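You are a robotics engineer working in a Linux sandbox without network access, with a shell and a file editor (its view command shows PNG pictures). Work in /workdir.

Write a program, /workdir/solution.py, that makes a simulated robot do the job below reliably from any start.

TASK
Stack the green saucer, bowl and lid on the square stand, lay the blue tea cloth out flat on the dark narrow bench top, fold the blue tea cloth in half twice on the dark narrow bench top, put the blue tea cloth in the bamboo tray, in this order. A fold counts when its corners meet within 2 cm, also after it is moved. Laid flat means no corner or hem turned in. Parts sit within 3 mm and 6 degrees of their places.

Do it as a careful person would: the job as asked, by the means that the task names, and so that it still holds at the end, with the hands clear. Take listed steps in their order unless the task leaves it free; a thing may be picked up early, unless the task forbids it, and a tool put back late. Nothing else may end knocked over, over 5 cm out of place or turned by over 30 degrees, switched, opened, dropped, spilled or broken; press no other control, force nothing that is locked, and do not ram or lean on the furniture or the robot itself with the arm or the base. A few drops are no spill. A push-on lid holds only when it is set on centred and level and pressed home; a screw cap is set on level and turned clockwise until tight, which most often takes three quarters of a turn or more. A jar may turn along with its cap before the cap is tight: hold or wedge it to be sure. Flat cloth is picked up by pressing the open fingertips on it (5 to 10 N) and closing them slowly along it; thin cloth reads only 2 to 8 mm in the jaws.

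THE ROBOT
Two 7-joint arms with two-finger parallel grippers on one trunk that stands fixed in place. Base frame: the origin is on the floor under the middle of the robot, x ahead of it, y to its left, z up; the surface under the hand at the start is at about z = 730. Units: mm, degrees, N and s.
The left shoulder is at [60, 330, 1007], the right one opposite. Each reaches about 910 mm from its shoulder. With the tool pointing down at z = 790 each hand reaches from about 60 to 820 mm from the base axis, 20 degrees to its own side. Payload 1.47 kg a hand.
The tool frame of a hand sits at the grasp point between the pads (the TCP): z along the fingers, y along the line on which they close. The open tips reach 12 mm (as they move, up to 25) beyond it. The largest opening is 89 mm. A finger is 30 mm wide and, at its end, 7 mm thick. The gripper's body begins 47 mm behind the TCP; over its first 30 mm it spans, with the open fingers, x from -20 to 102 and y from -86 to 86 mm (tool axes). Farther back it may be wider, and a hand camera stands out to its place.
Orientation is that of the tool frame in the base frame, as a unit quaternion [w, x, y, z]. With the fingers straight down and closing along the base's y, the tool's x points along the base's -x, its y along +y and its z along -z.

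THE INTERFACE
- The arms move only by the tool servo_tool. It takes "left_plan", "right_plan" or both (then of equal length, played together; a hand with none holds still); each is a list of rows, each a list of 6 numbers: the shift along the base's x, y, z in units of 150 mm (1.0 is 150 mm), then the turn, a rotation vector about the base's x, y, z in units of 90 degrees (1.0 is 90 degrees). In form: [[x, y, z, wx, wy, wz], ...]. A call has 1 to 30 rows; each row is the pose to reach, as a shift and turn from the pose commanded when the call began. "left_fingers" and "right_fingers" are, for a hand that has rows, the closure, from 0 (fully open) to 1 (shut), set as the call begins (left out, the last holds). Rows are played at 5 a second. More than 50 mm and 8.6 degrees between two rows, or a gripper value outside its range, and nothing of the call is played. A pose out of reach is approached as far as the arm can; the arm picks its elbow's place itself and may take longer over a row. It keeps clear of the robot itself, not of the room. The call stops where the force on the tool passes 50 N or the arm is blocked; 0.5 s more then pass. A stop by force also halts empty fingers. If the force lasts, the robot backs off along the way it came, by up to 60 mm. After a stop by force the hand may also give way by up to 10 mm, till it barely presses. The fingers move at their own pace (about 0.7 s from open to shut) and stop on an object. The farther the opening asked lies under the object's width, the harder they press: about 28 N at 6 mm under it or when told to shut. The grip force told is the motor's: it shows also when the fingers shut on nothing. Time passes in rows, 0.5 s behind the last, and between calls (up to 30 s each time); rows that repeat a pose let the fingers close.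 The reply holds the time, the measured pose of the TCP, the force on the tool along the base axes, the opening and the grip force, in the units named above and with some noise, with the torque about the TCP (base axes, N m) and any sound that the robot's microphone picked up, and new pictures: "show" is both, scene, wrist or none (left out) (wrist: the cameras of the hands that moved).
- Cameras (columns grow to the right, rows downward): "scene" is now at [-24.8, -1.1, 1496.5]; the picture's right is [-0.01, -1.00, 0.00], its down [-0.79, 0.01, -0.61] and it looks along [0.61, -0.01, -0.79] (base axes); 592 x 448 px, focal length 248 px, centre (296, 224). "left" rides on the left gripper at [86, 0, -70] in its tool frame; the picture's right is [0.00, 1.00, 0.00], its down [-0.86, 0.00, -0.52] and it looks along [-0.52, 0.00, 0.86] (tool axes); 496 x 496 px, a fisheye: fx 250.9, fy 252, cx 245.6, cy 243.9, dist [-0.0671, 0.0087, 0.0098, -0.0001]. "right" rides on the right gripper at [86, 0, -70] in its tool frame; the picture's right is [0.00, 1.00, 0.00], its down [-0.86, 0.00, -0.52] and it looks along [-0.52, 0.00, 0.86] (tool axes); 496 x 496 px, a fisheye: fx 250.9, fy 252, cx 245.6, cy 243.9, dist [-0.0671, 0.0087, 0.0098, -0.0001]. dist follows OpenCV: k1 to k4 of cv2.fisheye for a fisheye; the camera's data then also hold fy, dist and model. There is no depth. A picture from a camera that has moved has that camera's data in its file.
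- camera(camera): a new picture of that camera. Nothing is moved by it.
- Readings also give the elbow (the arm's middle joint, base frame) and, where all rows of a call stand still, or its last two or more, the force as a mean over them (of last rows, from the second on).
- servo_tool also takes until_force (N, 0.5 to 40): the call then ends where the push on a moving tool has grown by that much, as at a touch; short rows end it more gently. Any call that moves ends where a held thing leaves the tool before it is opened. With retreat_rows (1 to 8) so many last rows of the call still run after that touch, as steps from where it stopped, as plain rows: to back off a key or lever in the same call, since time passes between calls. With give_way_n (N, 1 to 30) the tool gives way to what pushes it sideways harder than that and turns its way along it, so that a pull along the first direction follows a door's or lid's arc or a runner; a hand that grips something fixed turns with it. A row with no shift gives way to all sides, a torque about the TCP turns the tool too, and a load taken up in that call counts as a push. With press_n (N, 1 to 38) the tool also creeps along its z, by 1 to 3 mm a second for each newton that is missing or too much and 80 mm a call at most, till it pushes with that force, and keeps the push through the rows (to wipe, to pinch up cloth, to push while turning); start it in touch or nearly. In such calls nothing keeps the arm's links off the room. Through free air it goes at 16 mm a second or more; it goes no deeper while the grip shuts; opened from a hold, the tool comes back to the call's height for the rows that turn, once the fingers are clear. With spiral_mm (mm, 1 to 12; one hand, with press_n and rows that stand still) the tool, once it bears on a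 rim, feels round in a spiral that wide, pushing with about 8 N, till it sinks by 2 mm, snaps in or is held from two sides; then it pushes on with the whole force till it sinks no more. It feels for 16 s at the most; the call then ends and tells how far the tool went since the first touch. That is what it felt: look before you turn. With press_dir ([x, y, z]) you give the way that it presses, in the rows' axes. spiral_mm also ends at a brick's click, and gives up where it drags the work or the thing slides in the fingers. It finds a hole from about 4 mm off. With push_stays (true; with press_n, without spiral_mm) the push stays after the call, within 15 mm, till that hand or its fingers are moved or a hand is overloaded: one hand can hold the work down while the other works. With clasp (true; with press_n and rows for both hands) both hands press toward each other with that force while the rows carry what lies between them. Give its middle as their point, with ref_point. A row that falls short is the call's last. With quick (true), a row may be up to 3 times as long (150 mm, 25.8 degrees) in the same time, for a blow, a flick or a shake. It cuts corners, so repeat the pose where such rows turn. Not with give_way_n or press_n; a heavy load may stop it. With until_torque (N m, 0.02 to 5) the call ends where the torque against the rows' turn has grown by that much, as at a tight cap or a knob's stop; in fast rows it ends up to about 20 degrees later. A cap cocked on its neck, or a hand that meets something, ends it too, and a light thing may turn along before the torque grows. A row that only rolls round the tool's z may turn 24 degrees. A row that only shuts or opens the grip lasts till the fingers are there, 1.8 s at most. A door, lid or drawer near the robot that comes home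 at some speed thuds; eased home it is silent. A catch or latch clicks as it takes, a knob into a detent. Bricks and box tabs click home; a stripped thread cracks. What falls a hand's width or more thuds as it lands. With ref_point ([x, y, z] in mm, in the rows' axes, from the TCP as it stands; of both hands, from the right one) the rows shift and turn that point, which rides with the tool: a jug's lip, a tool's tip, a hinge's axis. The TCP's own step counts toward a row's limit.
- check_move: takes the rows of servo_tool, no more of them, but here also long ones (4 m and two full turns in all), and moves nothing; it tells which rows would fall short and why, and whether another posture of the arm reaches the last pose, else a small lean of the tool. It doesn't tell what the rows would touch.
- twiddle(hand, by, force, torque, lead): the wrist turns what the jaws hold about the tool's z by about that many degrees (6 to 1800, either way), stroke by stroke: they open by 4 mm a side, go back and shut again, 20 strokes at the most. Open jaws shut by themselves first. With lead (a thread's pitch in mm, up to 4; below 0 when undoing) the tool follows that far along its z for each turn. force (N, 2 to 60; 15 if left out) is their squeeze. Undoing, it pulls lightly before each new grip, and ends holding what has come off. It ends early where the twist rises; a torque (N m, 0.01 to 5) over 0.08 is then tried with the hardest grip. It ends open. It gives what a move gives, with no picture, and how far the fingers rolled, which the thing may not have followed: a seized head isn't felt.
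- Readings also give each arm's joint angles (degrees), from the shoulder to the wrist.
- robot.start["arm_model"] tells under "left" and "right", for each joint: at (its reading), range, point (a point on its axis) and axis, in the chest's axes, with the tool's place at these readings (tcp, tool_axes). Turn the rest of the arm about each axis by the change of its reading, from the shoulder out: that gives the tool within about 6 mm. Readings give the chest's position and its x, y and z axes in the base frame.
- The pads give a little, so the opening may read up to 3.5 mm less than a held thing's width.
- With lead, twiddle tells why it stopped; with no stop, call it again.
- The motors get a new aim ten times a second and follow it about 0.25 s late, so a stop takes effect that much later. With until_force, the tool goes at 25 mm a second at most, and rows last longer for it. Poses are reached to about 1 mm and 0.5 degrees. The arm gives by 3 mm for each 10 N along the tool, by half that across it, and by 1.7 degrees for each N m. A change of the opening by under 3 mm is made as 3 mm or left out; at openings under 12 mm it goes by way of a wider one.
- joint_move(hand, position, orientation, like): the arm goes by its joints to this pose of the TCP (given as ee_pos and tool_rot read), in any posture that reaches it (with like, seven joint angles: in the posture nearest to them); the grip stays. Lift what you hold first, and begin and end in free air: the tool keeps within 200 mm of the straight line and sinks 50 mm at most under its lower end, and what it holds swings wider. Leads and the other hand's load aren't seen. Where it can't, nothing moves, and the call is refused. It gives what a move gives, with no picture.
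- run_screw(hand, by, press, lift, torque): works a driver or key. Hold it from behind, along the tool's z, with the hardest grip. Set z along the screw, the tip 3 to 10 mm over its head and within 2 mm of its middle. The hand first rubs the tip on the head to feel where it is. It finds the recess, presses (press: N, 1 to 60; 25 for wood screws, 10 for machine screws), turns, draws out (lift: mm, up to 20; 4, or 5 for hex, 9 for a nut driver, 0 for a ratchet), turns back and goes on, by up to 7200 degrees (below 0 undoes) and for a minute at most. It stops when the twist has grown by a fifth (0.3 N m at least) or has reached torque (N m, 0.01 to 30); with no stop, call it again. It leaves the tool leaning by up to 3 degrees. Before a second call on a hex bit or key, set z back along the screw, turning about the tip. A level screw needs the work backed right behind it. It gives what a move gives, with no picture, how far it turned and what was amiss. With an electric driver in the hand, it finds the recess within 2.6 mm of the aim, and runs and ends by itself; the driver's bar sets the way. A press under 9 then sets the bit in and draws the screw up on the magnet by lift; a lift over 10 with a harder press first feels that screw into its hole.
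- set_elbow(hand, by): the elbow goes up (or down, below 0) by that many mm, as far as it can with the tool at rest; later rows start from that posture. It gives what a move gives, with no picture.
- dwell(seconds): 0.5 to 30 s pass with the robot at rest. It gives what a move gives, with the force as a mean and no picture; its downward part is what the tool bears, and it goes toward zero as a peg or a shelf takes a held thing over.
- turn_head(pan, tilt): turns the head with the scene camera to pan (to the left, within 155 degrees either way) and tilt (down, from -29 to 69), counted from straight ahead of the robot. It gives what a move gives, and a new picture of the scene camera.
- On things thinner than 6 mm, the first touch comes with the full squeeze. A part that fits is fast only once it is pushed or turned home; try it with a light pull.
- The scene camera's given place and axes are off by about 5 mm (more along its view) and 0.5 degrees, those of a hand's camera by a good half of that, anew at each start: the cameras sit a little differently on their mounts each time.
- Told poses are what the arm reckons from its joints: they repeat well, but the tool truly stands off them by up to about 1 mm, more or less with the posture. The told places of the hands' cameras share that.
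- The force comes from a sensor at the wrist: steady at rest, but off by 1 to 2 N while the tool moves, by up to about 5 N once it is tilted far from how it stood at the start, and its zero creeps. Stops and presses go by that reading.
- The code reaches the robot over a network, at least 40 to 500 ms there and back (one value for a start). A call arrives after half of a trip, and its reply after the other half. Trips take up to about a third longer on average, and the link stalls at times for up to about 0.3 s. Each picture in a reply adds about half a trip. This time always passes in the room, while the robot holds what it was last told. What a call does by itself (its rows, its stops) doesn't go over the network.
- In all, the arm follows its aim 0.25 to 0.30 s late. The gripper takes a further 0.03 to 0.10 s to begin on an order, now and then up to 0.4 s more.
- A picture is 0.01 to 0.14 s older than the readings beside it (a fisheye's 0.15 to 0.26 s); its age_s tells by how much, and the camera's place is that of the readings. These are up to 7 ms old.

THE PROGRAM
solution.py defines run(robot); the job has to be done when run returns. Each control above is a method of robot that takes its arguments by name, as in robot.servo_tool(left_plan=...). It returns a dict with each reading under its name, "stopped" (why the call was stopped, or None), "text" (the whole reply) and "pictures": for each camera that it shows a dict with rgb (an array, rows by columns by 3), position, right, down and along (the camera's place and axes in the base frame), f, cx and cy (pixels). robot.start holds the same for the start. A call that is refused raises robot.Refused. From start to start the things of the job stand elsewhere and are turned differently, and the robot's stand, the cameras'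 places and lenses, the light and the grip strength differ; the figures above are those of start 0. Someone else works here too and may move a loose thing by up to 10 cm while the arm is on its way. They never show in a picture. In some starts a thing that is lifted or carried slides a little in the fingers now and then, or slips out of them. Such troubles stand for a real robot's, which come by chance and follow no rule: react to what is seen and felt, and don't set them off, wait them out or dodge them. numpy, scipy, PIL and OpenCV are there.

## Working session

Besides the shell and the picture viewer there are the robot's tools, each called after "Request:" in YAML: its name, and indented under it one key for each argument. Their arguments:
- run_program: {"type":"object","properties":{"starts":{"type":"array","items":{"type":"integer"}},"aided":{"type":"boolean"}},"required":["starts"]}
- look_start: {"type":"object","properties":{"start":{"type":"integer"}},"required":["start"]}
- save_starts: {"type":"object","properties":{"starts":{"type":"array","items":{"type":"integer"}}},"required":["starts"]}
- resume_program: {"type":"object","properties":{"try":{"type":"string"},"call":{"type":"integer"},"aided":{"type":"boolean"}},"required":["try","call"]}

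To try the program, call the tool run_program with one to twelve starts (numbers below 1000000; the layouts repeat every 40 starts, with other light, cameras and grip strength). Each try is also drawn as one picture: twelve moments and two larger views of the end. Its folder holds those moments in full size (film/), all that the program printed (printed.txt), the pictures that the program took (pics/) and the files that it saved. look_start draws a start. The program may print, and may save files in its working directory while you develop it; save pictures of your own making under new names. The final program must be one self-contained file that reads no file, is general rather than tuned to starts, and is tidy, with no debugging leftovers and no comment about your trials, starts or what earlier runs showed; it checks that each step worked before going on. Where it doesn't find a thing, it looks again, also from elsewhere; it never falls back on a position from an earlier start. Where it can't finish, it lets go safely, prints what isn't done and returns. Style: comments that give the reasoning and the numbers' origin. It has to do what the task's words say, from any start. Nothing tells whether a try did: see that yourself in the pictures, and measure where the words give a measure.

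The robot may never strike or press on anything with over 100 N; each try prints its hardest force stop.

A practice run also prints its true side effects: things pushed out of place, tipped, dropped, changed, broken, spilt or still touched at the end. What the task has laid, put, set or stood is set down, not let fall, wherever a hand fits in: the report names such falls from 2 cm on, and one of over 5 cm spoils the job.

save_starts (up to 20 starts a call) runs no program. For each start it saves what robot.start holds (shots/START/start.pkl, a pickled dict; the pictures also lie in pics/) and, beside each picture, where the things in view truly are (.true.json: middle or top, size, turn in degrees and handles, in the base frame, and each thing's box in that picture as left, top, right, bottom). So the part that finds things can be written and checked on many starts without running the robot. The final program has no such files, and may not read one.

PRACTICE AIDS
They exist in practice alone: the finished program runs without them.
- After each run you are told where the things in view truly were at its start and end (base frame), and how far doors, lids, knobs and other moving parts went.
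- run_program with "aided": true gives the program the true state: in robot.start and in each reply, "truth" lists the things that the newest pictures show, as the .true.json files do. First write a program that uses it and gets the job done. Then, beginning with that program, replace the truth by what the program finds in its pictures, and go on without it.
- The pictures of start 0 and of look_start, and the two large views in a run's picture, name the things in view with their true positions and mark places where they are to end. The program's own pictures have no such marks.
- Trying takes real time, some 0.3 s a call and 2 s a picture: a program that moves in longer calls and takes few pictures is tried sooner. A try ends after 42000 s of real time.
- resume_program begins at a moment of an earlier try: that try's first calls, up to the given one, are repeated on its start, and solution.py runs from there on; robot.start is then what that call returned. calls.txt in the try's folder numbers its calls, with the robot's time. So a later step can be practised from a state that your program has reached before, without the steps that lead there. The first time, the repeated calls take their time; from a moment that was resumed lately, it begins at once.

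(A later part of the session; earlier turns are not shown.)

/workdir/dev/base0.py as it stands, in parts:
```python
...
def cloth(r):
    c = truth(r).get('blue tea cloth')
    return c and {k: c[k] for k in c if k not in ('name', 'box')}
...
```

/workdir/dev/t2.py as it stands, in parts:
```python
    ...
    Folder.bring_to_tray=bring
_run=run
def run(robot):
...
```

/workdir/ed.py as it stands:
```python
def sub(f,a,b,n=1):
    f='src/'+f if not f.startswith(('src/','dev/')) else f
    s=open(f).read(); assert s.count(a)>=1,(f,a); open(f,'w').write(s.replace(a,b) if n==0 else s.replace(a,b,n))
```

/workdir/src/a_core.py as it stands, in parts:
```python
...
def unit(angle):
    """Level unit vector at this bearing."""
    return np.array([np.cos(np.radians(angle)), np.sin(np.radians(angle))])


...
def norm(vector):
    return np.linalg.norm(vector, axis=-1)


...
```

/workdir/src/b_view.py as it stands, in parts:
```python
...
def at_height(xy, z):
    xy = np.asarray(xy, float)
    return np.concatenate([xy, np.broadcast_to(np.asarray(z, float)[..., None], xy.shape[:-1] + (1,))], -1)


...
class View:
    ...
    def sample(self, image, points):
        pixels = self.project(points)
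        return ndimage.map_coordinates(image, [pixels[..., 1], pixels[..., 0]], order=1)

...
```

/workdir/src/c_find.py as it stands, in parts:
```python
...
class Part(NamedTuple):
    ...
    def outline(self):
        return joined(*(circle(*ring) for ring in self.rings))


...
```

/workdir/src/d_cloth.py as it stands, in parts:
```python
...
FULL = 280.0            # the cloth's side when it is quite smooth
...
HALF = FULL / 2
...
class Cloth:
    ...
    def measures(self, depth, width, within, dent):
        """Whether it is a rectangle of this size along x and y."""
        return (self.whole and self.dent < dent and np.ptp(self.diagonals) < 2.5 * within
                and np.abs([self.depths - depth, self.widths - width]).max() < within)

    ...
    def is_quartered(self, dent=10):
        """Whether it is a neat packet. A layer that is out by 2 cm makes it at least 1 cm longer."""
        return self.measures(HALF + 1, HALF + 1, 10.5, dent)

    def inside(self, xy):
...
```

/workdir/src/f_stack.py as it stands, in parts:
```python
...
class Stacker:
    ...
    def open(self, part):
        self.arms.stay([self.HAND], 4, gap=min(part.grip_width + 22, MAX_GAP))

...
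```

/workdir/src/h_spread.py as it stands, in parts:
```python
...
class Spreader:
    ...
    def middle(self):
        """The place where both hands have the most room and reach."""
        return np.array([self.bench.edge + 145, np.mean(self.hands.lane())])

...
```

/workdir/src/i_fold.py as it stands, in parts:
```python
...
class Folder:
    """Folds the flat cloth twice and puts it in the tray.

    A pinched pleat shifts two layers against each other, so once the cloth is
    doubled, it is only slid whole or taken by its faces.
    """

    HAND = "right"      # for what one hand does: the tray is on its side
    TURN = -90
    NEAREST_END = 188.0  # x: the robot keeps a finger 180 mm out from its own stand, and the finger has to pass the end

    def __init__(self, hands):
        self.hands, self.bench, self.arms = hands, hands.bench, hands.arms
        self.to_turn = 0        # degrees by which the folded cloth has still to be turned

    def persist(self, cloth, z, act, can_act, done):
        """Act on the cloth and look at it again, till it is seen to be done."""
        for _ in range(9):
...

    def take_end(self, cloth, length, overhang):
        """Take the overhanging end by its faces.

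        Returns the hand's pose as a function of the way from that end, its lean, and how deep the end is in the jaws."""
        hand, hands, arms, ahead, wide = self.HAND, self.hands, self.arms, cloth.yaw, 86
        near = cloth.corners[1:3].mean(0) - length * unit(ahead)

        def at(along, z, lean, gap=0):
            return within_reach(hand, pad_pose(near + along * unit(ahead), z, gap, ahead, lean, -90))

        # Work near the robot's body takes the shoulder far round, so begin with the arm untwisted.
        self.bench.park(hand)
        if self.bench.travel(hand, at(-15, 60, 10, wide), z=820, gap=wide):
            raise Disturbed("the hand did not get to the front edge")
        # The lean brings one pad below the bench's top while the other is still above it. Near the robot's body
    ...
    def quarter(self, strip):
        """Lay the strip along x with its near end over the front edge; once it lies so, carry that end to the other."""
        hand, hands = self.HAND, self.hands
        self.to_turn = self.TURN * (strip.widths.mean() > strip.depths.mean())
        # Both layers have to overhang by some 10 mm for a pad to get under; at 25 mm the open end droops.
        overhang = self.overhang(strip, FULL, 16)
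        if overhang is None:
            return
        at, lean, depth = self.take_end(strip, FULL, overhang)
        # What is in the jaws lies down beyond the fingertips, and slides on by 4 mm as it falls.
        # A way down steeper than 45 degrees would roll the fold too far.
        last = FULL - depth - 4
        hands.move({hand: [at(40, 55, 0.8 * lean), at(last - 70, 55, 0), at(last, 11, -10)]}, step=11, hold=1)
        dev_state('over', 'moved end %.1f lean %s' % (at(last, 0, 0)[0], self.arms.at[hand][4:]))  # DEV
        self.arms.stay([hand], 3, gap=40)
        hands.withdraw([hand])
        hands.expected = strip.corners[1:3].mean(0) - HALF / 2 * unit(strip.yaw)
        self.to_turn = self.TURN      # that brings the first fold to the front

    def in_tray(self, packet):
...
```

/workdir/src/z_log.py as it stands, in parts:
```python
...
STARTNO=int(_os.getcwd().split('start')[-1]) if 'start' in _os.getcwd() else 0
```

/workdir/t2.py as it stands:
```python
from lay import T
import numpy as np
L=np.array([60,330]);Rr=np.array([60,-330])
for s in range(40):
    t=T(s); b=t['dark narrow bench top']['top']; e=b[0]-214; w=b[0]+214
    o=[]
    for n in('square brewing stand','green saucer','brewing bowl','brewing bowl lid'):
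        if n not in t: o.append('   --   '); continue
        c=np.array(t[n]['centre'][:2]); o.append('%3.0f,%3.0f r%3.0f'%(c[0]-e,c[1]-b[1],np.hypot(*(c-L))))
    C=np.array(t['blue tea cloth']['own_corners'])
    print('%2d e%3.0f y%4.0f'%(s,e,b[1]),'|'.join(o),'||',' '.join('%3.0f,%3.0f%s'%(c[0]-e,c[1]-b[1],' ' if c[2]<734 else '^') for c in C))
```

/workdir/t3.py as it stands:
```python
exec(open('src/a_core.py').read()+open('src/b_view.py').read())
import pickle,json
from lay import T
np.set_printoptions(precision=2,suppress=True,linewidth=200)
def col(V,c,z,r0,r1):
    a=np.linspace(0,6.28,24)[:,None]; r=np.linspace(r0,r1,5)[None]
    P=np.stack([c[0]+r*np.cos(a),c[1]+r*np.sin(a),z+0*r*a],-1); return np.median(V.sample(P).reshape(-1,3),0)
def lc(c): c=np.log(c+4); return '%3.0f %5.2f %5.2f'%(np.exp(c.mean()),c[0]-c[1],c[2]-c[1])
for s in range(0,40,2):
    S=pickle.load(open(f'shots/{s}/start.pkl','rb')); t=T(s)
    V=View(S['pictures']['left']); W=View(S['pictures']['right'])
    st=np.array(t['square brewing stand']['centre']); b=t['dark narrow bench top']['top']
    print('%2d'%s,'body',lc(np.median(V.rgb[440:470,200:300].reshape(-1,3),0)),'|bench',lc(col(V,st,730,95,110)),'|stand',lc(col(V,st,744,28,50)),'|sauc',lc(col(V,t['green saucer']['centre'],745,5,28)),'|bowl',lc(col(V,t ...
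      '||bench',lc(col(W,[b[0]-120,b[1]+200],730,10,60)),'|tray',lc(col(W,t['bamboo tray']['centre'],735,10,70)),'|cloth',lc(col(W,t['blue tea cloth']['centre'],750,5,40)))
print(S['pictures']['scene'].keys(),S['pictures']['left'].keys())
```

```bash
cd /workdir && cat > f3.py <<'E'
# corners after the second fold relative to the lowest layer's corner: inner lower, inner upper, top
import sys,glob,re,numpy as np
def corners(l):
    m=re.findall(r'(-?\d+),(-?\d+),(-?\d+)',l); return np.array(m,float) if len(m)==4 else None
R=[]
for d in sorted(sum((glob.glob('runs/%s_start*'%n) for n in sys.argv[1:]),[])):
    L=open(d+'/dev.txt').read().split('\n'); prev=None; st=0
    for l in L:
        m=re.match(r' #(\d+) (\S+)',l); C=corners(l)
        if not m or C is None: continue
        if m[2]=='see' and 'PAIRS' in l: strip=C; sl=l
        if m[2]=='over': st=1; ov=C; lean=l.split('lean')[-1]
        if st and m[2]=='see':
            st=0; o=np.argsort(strip[:,0]); near,far=o[:2],o[2:]
            base=C[far].mean(0); side='openL' if strip[:,1].mean()>0 else 'openR'
            sp=max(np.linalg.norm(a-b) for a in C for b in C)
            print('%-13s %4.0f'%(d[5:],sp),'strip near',(strip[near[0]]-strip[near[1]])[:2],'far',(strip[far[0]]-strip[far[1]])[:2],'len %.0f'%(strip[far,0].mean()-strip[near,0].mean()),'| over',*(ov[near]-base).round().astype(int),'| end',*(C[near]-base).round().astype(int),lean,sl.split('|')[2])
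E
python3 f3.py 080 081 082 085 | sort -k2 -n -r | cut -c1-210
```

```text
085_start244    96 strip near [-1. -1.] far [-1.  4.] len 271 | over [-9 -6 23] [-76  43  17] | end [-4 -8  4] [-76  54   8]  [-10.   -0.5]  d 262 270 w 141 139 dent 4.3
080_start0      53 strip near [-5. -1.] far [-1.  2.] len 271 | over [-22  -4  29] [-34 -39   1] | end [ 0 -4 13] [-34 -39   1]  [-6.7  2.3]  d 269 265 w 141 137 dent 4.0
080_start41     38 strip near [-1.  1.] far [-8. -1.] len 274 | over [-20  -7  28] [-31 -12  14] | end [33 -6  6] [25 -4 10]  [-10.    0.4]  d 276 269 w 142 139 dent 3.4
085_start249    32 strip near [-7. 33.] far [-10.   0.] len 270 | over [-20  30  34] [ 9  1 17] | end [ 9 28  6] [11 -3  9]  [-10.    0.2]  d 267 266 w 140 141 dent 5.1
081_start22     22 strip near [-9. -1.] far [-5.  2.] len 271 | over [-17 -10  36] [-14  -6  33] | end [-4 -6 20] [-2 -6 19]  [-10.   -0.5]  d 266 265 w 140 140 dent 7.0
080_start43     22 strip near [-10.   3.] far [-2.  0.] len 272 | over [-27  -5  16] [ 7 -7 24] | end [14 -4 16] [15 -5  0]  [-10.    0.5]  d 275 269 w 141 140 dent 2.8
082_start35     17 strip near [-4. -7.] far [-8.  1.] len 273 | over [ -9 -10  33] [-3 -5 27] | end [  9 -11   2] [ 9 -4  1]  [-10.    0.2]  d 268 265 w 136 137 dent 3.9
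085_start290    16 strip near [-2.  2.] far [ -2. -12.] len 272 | over [-15   6  26] [-20   6  22] | end [-2  8  2] [-10   8   2]  [-10.    0.3]  d 270 261 w 142 133 dent 5.0
085_start250    16 strip near [-4. -2.] far [-2. -2.] len 273 | over [-14   3  28] [-30   4  24] | end [-2  1  1] [-14   2   4]  [-10.   -0.4]  d 262 272 w 143 139 dent 4.8
082_start29     16 strip near [-2.  0.] far [-7. -2.] len 272 | over [ 0 -2 32] [-4 -3 28] | end [13  1  0] [7 1 0]  [-8.8  1. ]  d 269 262 w 142 140 dent 2.7
081_start18     15 strip near [-2.  1.] far [-9. -2.] len 272 | over [-5 -2 34] [-12  -2  32] | end [11  0  0] [4 0 2]  [-5.9  2.9]  d 266 262 w 142 141 dent 2.6
082_start94     14 strip near [-2.  1.] far [-4. -1.] len 276 | over [-2 -1 27] [ 2 -3 24] | end [11  0  1] [12 -2  0]  [-10.    0.3]  d 272 267 w 140 139 dent 4.6
081_start94     14 strip near [-2.  0.] far [-2.  0.] len 274 | over [ 0  0 26] [ 2 -2 24] | end [12  0  1] [12  0  1]  [-10.    0.4]  d 272 267 w 140 140 dent 4.7
085_start291    13 strip near [0. 0.] far [-1. -1.] len 272 | over [-8 -8 36] [-11  -4  30] | end [10 -5  6] [ 0 -3  6]  [-9.2  0.8]  d 263 258 w 142 140 dent 4.3
082_start33     13 strip near [-3.  2.] far [-6.  0.] len 276 | over [-6 -2 32] [-10  -6  28] | end [10 -2  0] [ 4 -2  2]  [-9.3  0.6]  d 267 259 w 142 141 dent 3.2
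081_start81     13 strip near [0. 1.] far [-5. -3.] len 274 | over [-4  1 22] [-10  -1  16] | end [4 2 4] [-6  2  8]  [-10.    0.3]  d 274 270 w 142 140 dent 3.3
080_start12     13 strip near [0. 9.] far [-2. -1.] len 271 | over [-16  -4  20] [-10 -12  22] | end [-7 -4  8] [  2 -12   2]  [-9.7  0.6]  d 270 268 w 138 139 dent 3.4
082_start27     12 strip near [0. 0.] far [-4.  0.] len 273 | over [-13  -3  38] [-15  -4  38] | end [10  1  0] [8 1 2]  [8.6 8.9]  d 265 264 w 143 141 dent 3.1
082_start25     12 strip near [-2.  0.] far [-7. -1.] len 274 | over [-4 -1 30] [-6 -1 28] | end [8 0 0] [4 0 4]  [-10.    0.4]  d 273 263 w 142 142 dent 4.4
081_start40     12 strip near [-2. -2.] far [ 0. -2.] len 272 | over [-18  -4  30] [ 2 -8 20] | end [ 6 -5  8] [ 6 -2  0]  [-7.1  2. ]  d 265 262 w 141 140 dent 3.5
082_start31     11 strip near [-1.  1.] far [-4. -2.] len 274 | over [-16   2  32] [-8 -1 32] | end [ 2  2 10] [6 0 8]  [-8.7  1.1]  d 271 263 w 140 140 dent 3.3
081_start20     11 strip near [ 0. -1.] far [-7. -4.] len 274 | over [ 2 -2 23] [ 0 -1 21] | end [8 1 1] [4 2 2]  [-10.    0.4]  d 271 264 w 142 141 dent 3.4
081_start16     11 strip near [0. 2.] far [-4.  2.] len 272 | over [-10  -2  19] [-6 -4 23] | end [-10   2   4] [-2 -2  4]  [-10.    0.3]  d 269 266 w 144 141 dent 4.0
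080_start11     11 strip near [-2. -1.] far [-1. -2.] len 274 | over [-66 -44  32] [-8  0 26] | end [-9  3  2] [2 2 0]  [-7.3  1.7]  d 269 265 w 142 141 dent 5.5
085_start285    10 strip near [-1.  0.] far [-5. -1.] len 271 | over [-10  -3  24] [-24  -5  30] | end [-2  0  2] [-8  0  2]  [-10.  -0.]  d 264 265 w 141 140 dent 1.9
081_start83     10 strip near [-1. -1.] far [-3. -4.] len 274 | over [ 2 -2 24] [ 4  0 20] | end [8 2 2] [9 2 0]  [-10.    0.3]  d 271 266 w 142 140 dent 2.3
081_start6      10 strip near [ 0. -1.] far [-7. -4.] len 272 | over [-10  -6  22] [-4 -4 23] | end [ 0 -4  5] [ 6 -4  5]  [-7.7  1.5]  d 267 264 w 143 141 dent 2.3
081_start15     10 strip near [-2. -2.] far [-1. -1.] len 274 | over [-7  0 30] [-6  2 30] | end [5 2 5] [8 2 5]  [-8.   1.4]  d 266 262 w 142 140 dent 5.6
081_start13     10 strip near [-1.  1.] far [-3. -1.] len 274 | over [-10  -4  34] [-12  -4  32] | end [ 8 -2  0] [ 4 -2  4]  [-2.1  5.9]  d 267 261 w 142 142 dent 2.9
085_start251     9 strip near [ 0. -5.] far [-13.   7.] len 268 | over [-10  -1  30] [-32   3  33] | end [ 2 -4  1] [-4  0  6]  [-9.   0.7]  d 265 266 w 141 140 dent 4.3
085_start249     9 strip near [-1. -1.] far [-2.  2.] len 272 | over [-20   0  27] [-32   2  28] | end [0 1 1] [-8  1  2]  [-9.4  0.1]  d 264 269 w 141 139 dent 2.8
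082_start34      9 strip near [-4. -3.] far [-3.  3.] len 270 | over [-15  -4  30] [-11  -2  25] | end [ 5 -4  3] [ 3 -2  1]  [-10.    0.3]  d 265 263 w 141 141 dent 5.3
082_start26      9 strip near [-6.  0.] far [-4. -1.] len 269 | over [-12   0  24] [-2 -5 12] | end [0 0 8] [ 0 -1  2]  [-10.    0.4]  d 266 264 w 140 134 dent 4.8
080_start9       9 strip near [-2.  1.] far [-4.  3.] len 274 | over [ 1 -2 22] [-7 -2 19] | end [7 0 1] [-1  2  2]  [-9.3  0.8]  d 272 266 w 142 140 dent 2.5
080_start54      9 strip near [-7. -1.] far [-5.  0.] len 272 | over [-13  -2  20] [-9 -1 14] | end [-5 -1  2] [-6  0  2]  [-10.    0.6]  d 275 269 w 141 139 dent 3.0
085_start245     8 strip near [0. 0.] far [-6.  3.] len 273 | over [-25   4  32] [-10   2  28] | end [0 0 2] [5 2 2]  [-10.   -0.3]  d 262 268 w 140 139 dent 4.2
085_start240     8 strip near [-5.  2.] far [-3.  2.] len 272 | over [-15   2  22] [-13   0  18] | end [-6  0  2] [-7  0  2]  [-7.2  1.5]  d 264 266 w 139 141 dent 10.0
082_start26      8 strip near [-6. -2.] far [-1. -1.] len 270 | over [-12   0  30] [-2  0 22] | end [6 0 2] [6 2 0]  [-10.    0.4]  d 271 263 w 141 139 dent 4.2
081_start19      8 strip near [-1. -1.] far [-2. -1.] len 274 | over [ 0 -4 22] [-2 -2 20] | end [ 7 -2  0] [4 0 2]  [-10.    0.4]  d 269 261 w 141 141 dent 4.0
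080_start2       8 strip near [-1.  0.] far [-3. -2.] len 275 | over [-6 -1 28] [-10   0  28] | end [6 1 0] [4 2 4]  [-5.   3.6]  d 271 265 w 143 139 dent 3.0
080_start35      7 strip near [-4.  0.] far [-6.  1.] len 273 | over [-18   0  29] [-6 -2 23] | end [0 0 3] [2 0 2]  [-10.    0.6]  d 274 265 w 140 139 dent 4.5
085_start289     6 strip near [-1.  3.] far [-3.  1.] len 274 | over [-10  -2  29] [-16  -4  29] | end [ 3 -2  2] [-1 -4  3]  [-10.    0.3]  d 269 264 w 141 139 dent 4.3
085_start284     6 strip near [-6.  1.] far [-4. -2.] len 272 | over [-10  -3  28] [-4 -6 20] | end [ 2 -2  2] [ 2 -2  2]  [-10.    0.3]  d 269 263 w 142 139 dent 4.3
082_start24      6 strip near [-3.  1.] far [-1.  1.] len 275 | over [-10   0  28] [-10  -2  24] | end [4 0 4] [ 2 -2  2]  [-10.    0.3]  d 266 263 w 140 139 dent 3.4
082_start23      6 strip near [0. 2.] far [-3.  0.] len 274 | over [-2 -2 22] [-6 -4 20] | end [4 0 0] [0 0 2]  [-10.    0.3]  d 269 263 w 142 140 dent 4.2
080_start27      6 strip near [-3.  1.] far [-1.  1.] len 274 | over [-26   0  39] [-24   0  37] | end [0 3 4] [0 1 2]  [9.6 9.5]  d 272 268 w 144 140 dent 4.0
085_start280     5 strip near [-5.  1.] far [-1.  2.] len 275 | over [-23  -2  33] [-5 -8 18] | end [ 0 -2  3] [-1 -4  1]  [-7.8  1.7]  d 268 264 w 141 139 dent 3.9
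080_start32      5 strip near [0. 1.] far [-4. -1.] len 274 | over [-12  -2  34] [-14  -4  34] | end [2 2 2] [-1  2  2]  [ 7.4 11.8]  d 270 264 w 142 140 dent 3.1
085_start240     4 strip near [-6. -1.] far [-2.  5.] len 268 | over [-12   4  28] [-2  5 16] | end [2 0 2] [2 0 2]  [-7.3  1.6]  d 267 265 w 142 140 dent 3.5
```

```bash
cd /workdir && cp -r src src_old9 && python3 - <<'E'
from ed import sub
sub('src/d_cloth.py','''        return self.measures(HALF + 1, HALF + 1, 10.5, dent)
''','''        return self.measures(HALF + 1, HALF + 1, 10.5, dent) and not self.stripes_cross()

    def stripes_cross(self):
        """Whether some stripes run across the others, as on a corner that has flapped back within the outline."""
        def between(a, b):
            return np.linspace(a, b, 141)[14:-14]   # near the rim, the hems of the lower layers show

        near_right, far_right, far_left, near_left = self.corners
        points = at_height(between(between(near_right, far_right), between(near_left, far_left)), self.z)
        slopes = np.reshape(np.gradient(self.view.sample(self.view.rgb[..., 1], points)), (2, -1))
        along, across = np.linalg.eigvalsh(np.cov(slopes))
        return along > 0.05 * across    # grain and slight waves make up to 0.03
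''')
sub('src/i_fold.py','''    TURN = -90
''','''    ASIDE = 0
''')
sub('src/i_fold.py','''        self.to_turn = self.TURN * (strip.widths.mean() > strip.depths.mean())
''','''        # A left turn brings its open side from the front to the right.
        self.to_turn = 90 * (strip.widths.mean() > strip.depths.mean())
''')
sub('src/i_fold.py','''        self.to_turn = self.TURN      # that brings the first fold to the front
''','''        self.to_turn = 90       # that brings the first fold to the front, and the corners to the outside of the bend
''')
sub('src/i_fold.py','''    def take_end(self, cloth, length, overhang):
        """Take the overhanging end by its faces.
''','''    def take_end(self, cloth, length, overhang, aside=0):
        """Take the overhanging end by its faces, so far to the right of its middle.
''')
sub('src/i_fold.py','''        near = cloth.corners[1:3].mean(0) - length * unit(ahead)
''','''        near = cloth.corners[1:3].mean(0) - length * unit(ahead) + aside * unit(ahead - 90)
''')
sub('src/i_fold.py','self.take_end(strip, FULL, overhang)','self.take_end(strip, FULL, overhang, self.ASIDE)')
t=open('dev/t2.py').read()
t="VARIANT=Folder.ASIDE=24 if (STARTNO//40)%2 else 14\n"+t[t.index('_run=run'):]
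open('dev/t3.py','w').write(t)
E
./mk.sh t3; cat dev/t3.py | head -5; cat src/e_bench.py; sed -n '/STACKED/,$p' runs/080_start0/dev.txt | cut -c1-170 | grep -A12 over | tail -22
```

```text
VARIANT=Folder.ASIDE=24 if (STARTNO//40)%2 else 14
_run=run
def run(robot):
    t0=_time.time()
    robot=Spy(robot); SPY[0]=robot; dprint('VARIANT',VARIANT,STARTNO)


# ---------------------------------------------------------------- working over the bench

class Bench:
    """The arms, their cameras, and what has been found on the bench so far."""

    TRAVEL_Z = 850.0        # fingertips clear the finished stack (810) and the heap of cloth

    def __init__(self, robot):
        self.robot = robot
        self.arms = Arms(robot)
        self.offset = {hand: np.zeros(3) for hand in HANDS}
        self.wall = np.inf
        self.stand = self.tray = None
        self.parts = {}

    @property
    def edge(self):
        return self.wall - BENCH_DEPTH

    # ---- keeping clear

    def room(self, hand, p, gap=MAX_GAP, ignore=None):
        """The least margin in mm that a pose leaves to the wall, the tea set and the ends of the arm's ranges."""
        finger = gap / 2
        hull = np.array([(x, side * y, z) for side in (-1, 1) for x, y, z in (
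            (-15, finger + 8, 20), (15, finger + 8, 20), (0, finger + 22, -20),       # fingers
            (-20, 86, -47), (-20, 0, -47), (40, 86, -47), (102, 86, -47), (102, 0, -47),   # body
            (115, 30, -90), (-50, 30, -130))])                                        # camera, wrist
        points = tcp_of(p) + hull @ axes_of(p).T
        margins = [self.wall - points[:, 0].max()]
        for part, place in self.parts.items():
            if part is not ignore:
                margins.append(np.maximum(norm(points[:, :2] - place[:2]) - part.radius,
                                          points[:, 2] - place[2] - part.height).min())
        low, high = yaw_range(hand, p[:2])
        # Three mm for a degree: the joint's end may be neared, the furniture may not.
        margins.append(20 + 3 * min(p[3] - low, high - p[3]))
        return min(margins)

    def best_yaw(self, hand, poses_at, liked, **options):
        """The yaw nearest to `liked` of those at which all of poses_at(yaw) have room."""
        def worth(yaw):
            return min(25, *(self.room(hand, p, **options) for p in poses_at(yaw))) - abs(yaw - liked) / 100
        return max(SIDE[hand] * np.arange(-40.0, 400.0, 5.0), key=worth)

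    def travel(self, hand, target, z=TRAVEL_Z, **options):
        """Go to a pose at height z or above; the hand turns only where it is well off the wall."""
        here = self.arms.at[hand]
        z = max(z, min(here[2], target[2]))
        ends = [raised(p, max(z - p[2], 0)) for p in (here, target)]
        if abs(target[3] - here[3]) > 10:
            back = [p - [max(p[0] - self.wall + 150, 0), 0, 0, 0, 0, 0] for p in ends]
            ends[1:1] = back
        way = [within_reach(hand, p) for p in ends] + [target]
        trouble = self.arms.go(hand, *way, hold=1, **options)
        if trouble == "out of reach":
            trouble = self.arms.go(hand, *way[-2:], hold=1)
        return trouble

    def park(self, hand):
        """Take a hand out of the other's way and view."""
        here = self.arms.at[hand]
        rest = pose((400, 380 * SIDE[hand]), 970, SIDE[hand] * np.clip(SIDE[hand] * here[3], 60, 300))
        if norm((here - rest)[:3]) > 5:
            self.travel(hand, rest, z=900)
            self.arms.settle_posture(hand, rest)

    # ---- looking

    def picture(self, hand):
        return View(self.robot.camera(camera=hand)["pictures"][hand], self.offset[hand])

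    def look(self, hand, xy, z, yaw=None, ahead=10):
        """A picture of a place from fingertip height z. The view is freest 10 degrees ahead of straight down."""
        past = CAMERA[0] - np.tan(np.radians(ahead)) * (z + TIP - CAMERA[2] - BENCH_Z)

        def poses_at(yaw):
            return [within_reach(hand, pose(np.asarray(xy[:2]) + unit(yaw) * past, z, yaw))]

        yaw = self.best_yaw(hand, poses_at, self.arms.at[hand][3] if yaw is None else yaw)
        self.travel(hand, poses_at(yaw)[0])
        return self.picture(hand)

    def search(self, hand, name, find, near=None):
        """Look for a thing where it was, and then from above all along the hand's side of the bench."""
        lookouts = [(min(self.wall - 240, 660), SIDE[hand] * y) for y in (280, 420, 140, 0, 560)]
        for xy in ([] if near is None else [near]) + lookouts:
            found = find(self.look(hand, xy, 940, 90 * SIDE[hand]))
            if found is not None:
                return found
        raise Failed(f"the {name} was not found")

    def calibrate(self, hand, thing, outline_at, z):
        """Measure the camera's offset on a square thing, and return where that is.

        From opposite yaws a sideways offset shifts the thing opposite ways, and
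        an offset in height changes its size.
        """
        views, seen = [], []
        first = self.arms.at[hand][3]
        for yaw in sorted((90 * SIDE[hand], 270 * SIDE[hand]), key=lambda yaw: abs(yaw - first)):
            views.append(self.look(hand, thing.place, z, yaw))
            place, support = views[-1].fit(outline_at(thing.yaw), thing.place, 10, depth=9)
            if support < 0.4:
                return None
            seen.append(place - thing.place)
        terms = np.vstack([np.hstack([np.eye(3)[:, :2], -view.axes.T]) for view in views])
        solution = np.linalg.lstsq(terms, np.concatenate(seen), rcond=None)[0]
        self.offset[hand] = self.offset[hand] + solution[2:]
        return Square(thing.place + [solution[0], solution[1], 0], thing.yaw)

    def measure(self, hand, name, find, outline_at, z):
        """Find a square thing and calibrate on it; start over if it is moved meanwhile."""
        for _ in range(3):
            thing = self.calibrate(hand, self.search(hand, name, lambda view: find(view, self.wall)), outline_at, z)
            if thing is not None:
                return thing
        raise Failed(f"the {name} could not be measured")

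    def survey(self):
        """Bring the arms into a known posture and find the bench, the tray, the stand and the parts."""
        self.arms.move({hand: [pose((350, 280 * SIDE[hand]), 1000, self.arms.at[hand][3])] for hand in HANDS})
        for hand in HANDS:
            self.arms.settle_posture(hand, pose((380, 330 * SIDE[hand]), 1000, 90 * SIDE[hand]))
        wall = find_wall(self.picture("left")) or find_wall(self.picture("right")) \
            or find_wall(self.look("left", (420, 150), 960))
        if wall is None:
            raise Failed("the bench was not found")
        self.wall = wall
        self.tray = self.measure("right", "tray", find_tray, tray_outline, 900)
        self.wall = find_wall(self.picture("right")) or wall
        self.park("right")
        self.stand = self.measure("left", "stand", find_stand, stand_outline, 850)
        view = self.look("left", (self.wall - 240, self.stand.place[1] + 110), 940, 90)
        for part in PARTS:
            place = find_part(view, self.wall, part, self.stand.place)
            self.parts[part] = self.search_part(part) if place is None else place

    def search_part(self, part):
        return self.search("left", part.name, lambda view: find_part(view, self.wall, part, self.stand.place),
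                           self.parts.get(part))

    def locate_tray(self):
        self.tray = self.search("right", "tray", lambda view: find_tray(view, self.wall), self.tray.place)
   over 13.7 yaw -2.4
 #247 up12    gap 27.2 87.2 | 391,85,2 400,88,17 665,79,1 664,81,1 top17 op0.51 PAIRS 2 18 lean 28
 #254 shut    gap 27.2 6.8 | 390,86,4 395,88,12 665,79,1 664,81,1 top14 op0.51 PAIRS 2 10 
 #255 pinched gap 27.2 2.4 | 397,84,18 422,85,28 665,79,1 664,81,1 top29 op0.49 PAIRS 2 27 
 #256 over    gap 27.2 2.0 | 647,75,30 634,40,2 669,78,1 668,80,1 top30 op0.26 SPREAD 52.5 moved end 643.2 lean [-6.7  2.3]
 #261 see     gap 27.2 40.0 | 669,75,14 634,40,2 669,78,1 668,80,1 top14 op0.26 SPREAD 52.5 | d 146 144 w 146 141 dent 3.7
   over -130.9 yaw -3.4
 #272 see     gap 27.2 70.0 | 511,-54,13 477,-19,2 515,-54,1 517,-53,1 top14 op0.26 SPREAD 52.5 | d 127 115 w 142 143 dent 4.0
   out of tray 255
   over 18.9 yaw -2.6
 #283 up17    gap 27.2 87.6 | 511,-54,13 477,-19,2 515,-54,1 517,-53,1 top24 op0.25 SPREAD 52.5 lean 28
 #290 shut    gap 27.2 2.4 | 516,-51,14 480,-18,2 519,-53,1 521,-52,1 top27 op0.24 SPREAD 53.3 
 #291 pinched gap 27.2 2.4 | 515,-51,14 479,-18,2 518,-53,1 520,-52,1 top36 op0.23 SPREAD 53.3 
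 #292 hang    gap 27.2 2.4 | 492,-46,52 482,-14,87 469,-40,45 466,-40,43 top187 op0.08 SPREAD 53.6 
 #295 tdA     gap 27.2 2.4 | 656,-12,1 632,-45,3 660,-28,2 650,-33,1 top62 op0.23 SPREAD 40.9 
 #299 tdB     gap 27.2 2.4 | 658,-23,8 635,-58,4 663,-25,1 662,-29,1 top62 op0.22 SPREAD 43.4 
 #302 tdA     gap 27.2 2.4 | 658,-15,3 632,-50,5 664,-18,2 659,-22,1 top62 op0.22 SPREAD 45.4 
 #306 tdB     gap 27.2 2.4 | 659,-24,4 632,-60,4 664,-26,1 662,-25,1 top62 op0.23 SPREAD 46.8 
 #309 tdA     gap 27.2 2.4 | 658,-15,1 632,-50,5 664,-16,2 660,-20,1 top62 op0.22 SPREAD 46.8 
 #313 tdB     gap 27.2 2.4 | 658,-25,2 632,-61,5 664,-26,3 663,-29,1 top62 op0.23 SPREAD 47.5 
 #316 tdA     gap 27.2 2.4 | 658,-15,2 632,-49,5 664,-16,1 660,-20,1 top62 op0.23 SPREAD 46.1 
 #320 tdB     gap 27.2 2.4 | 658,-25,3 632,-61,4 664,-26,3 662,-28,2 top62 op0.22 SPREAD 47.4 
```

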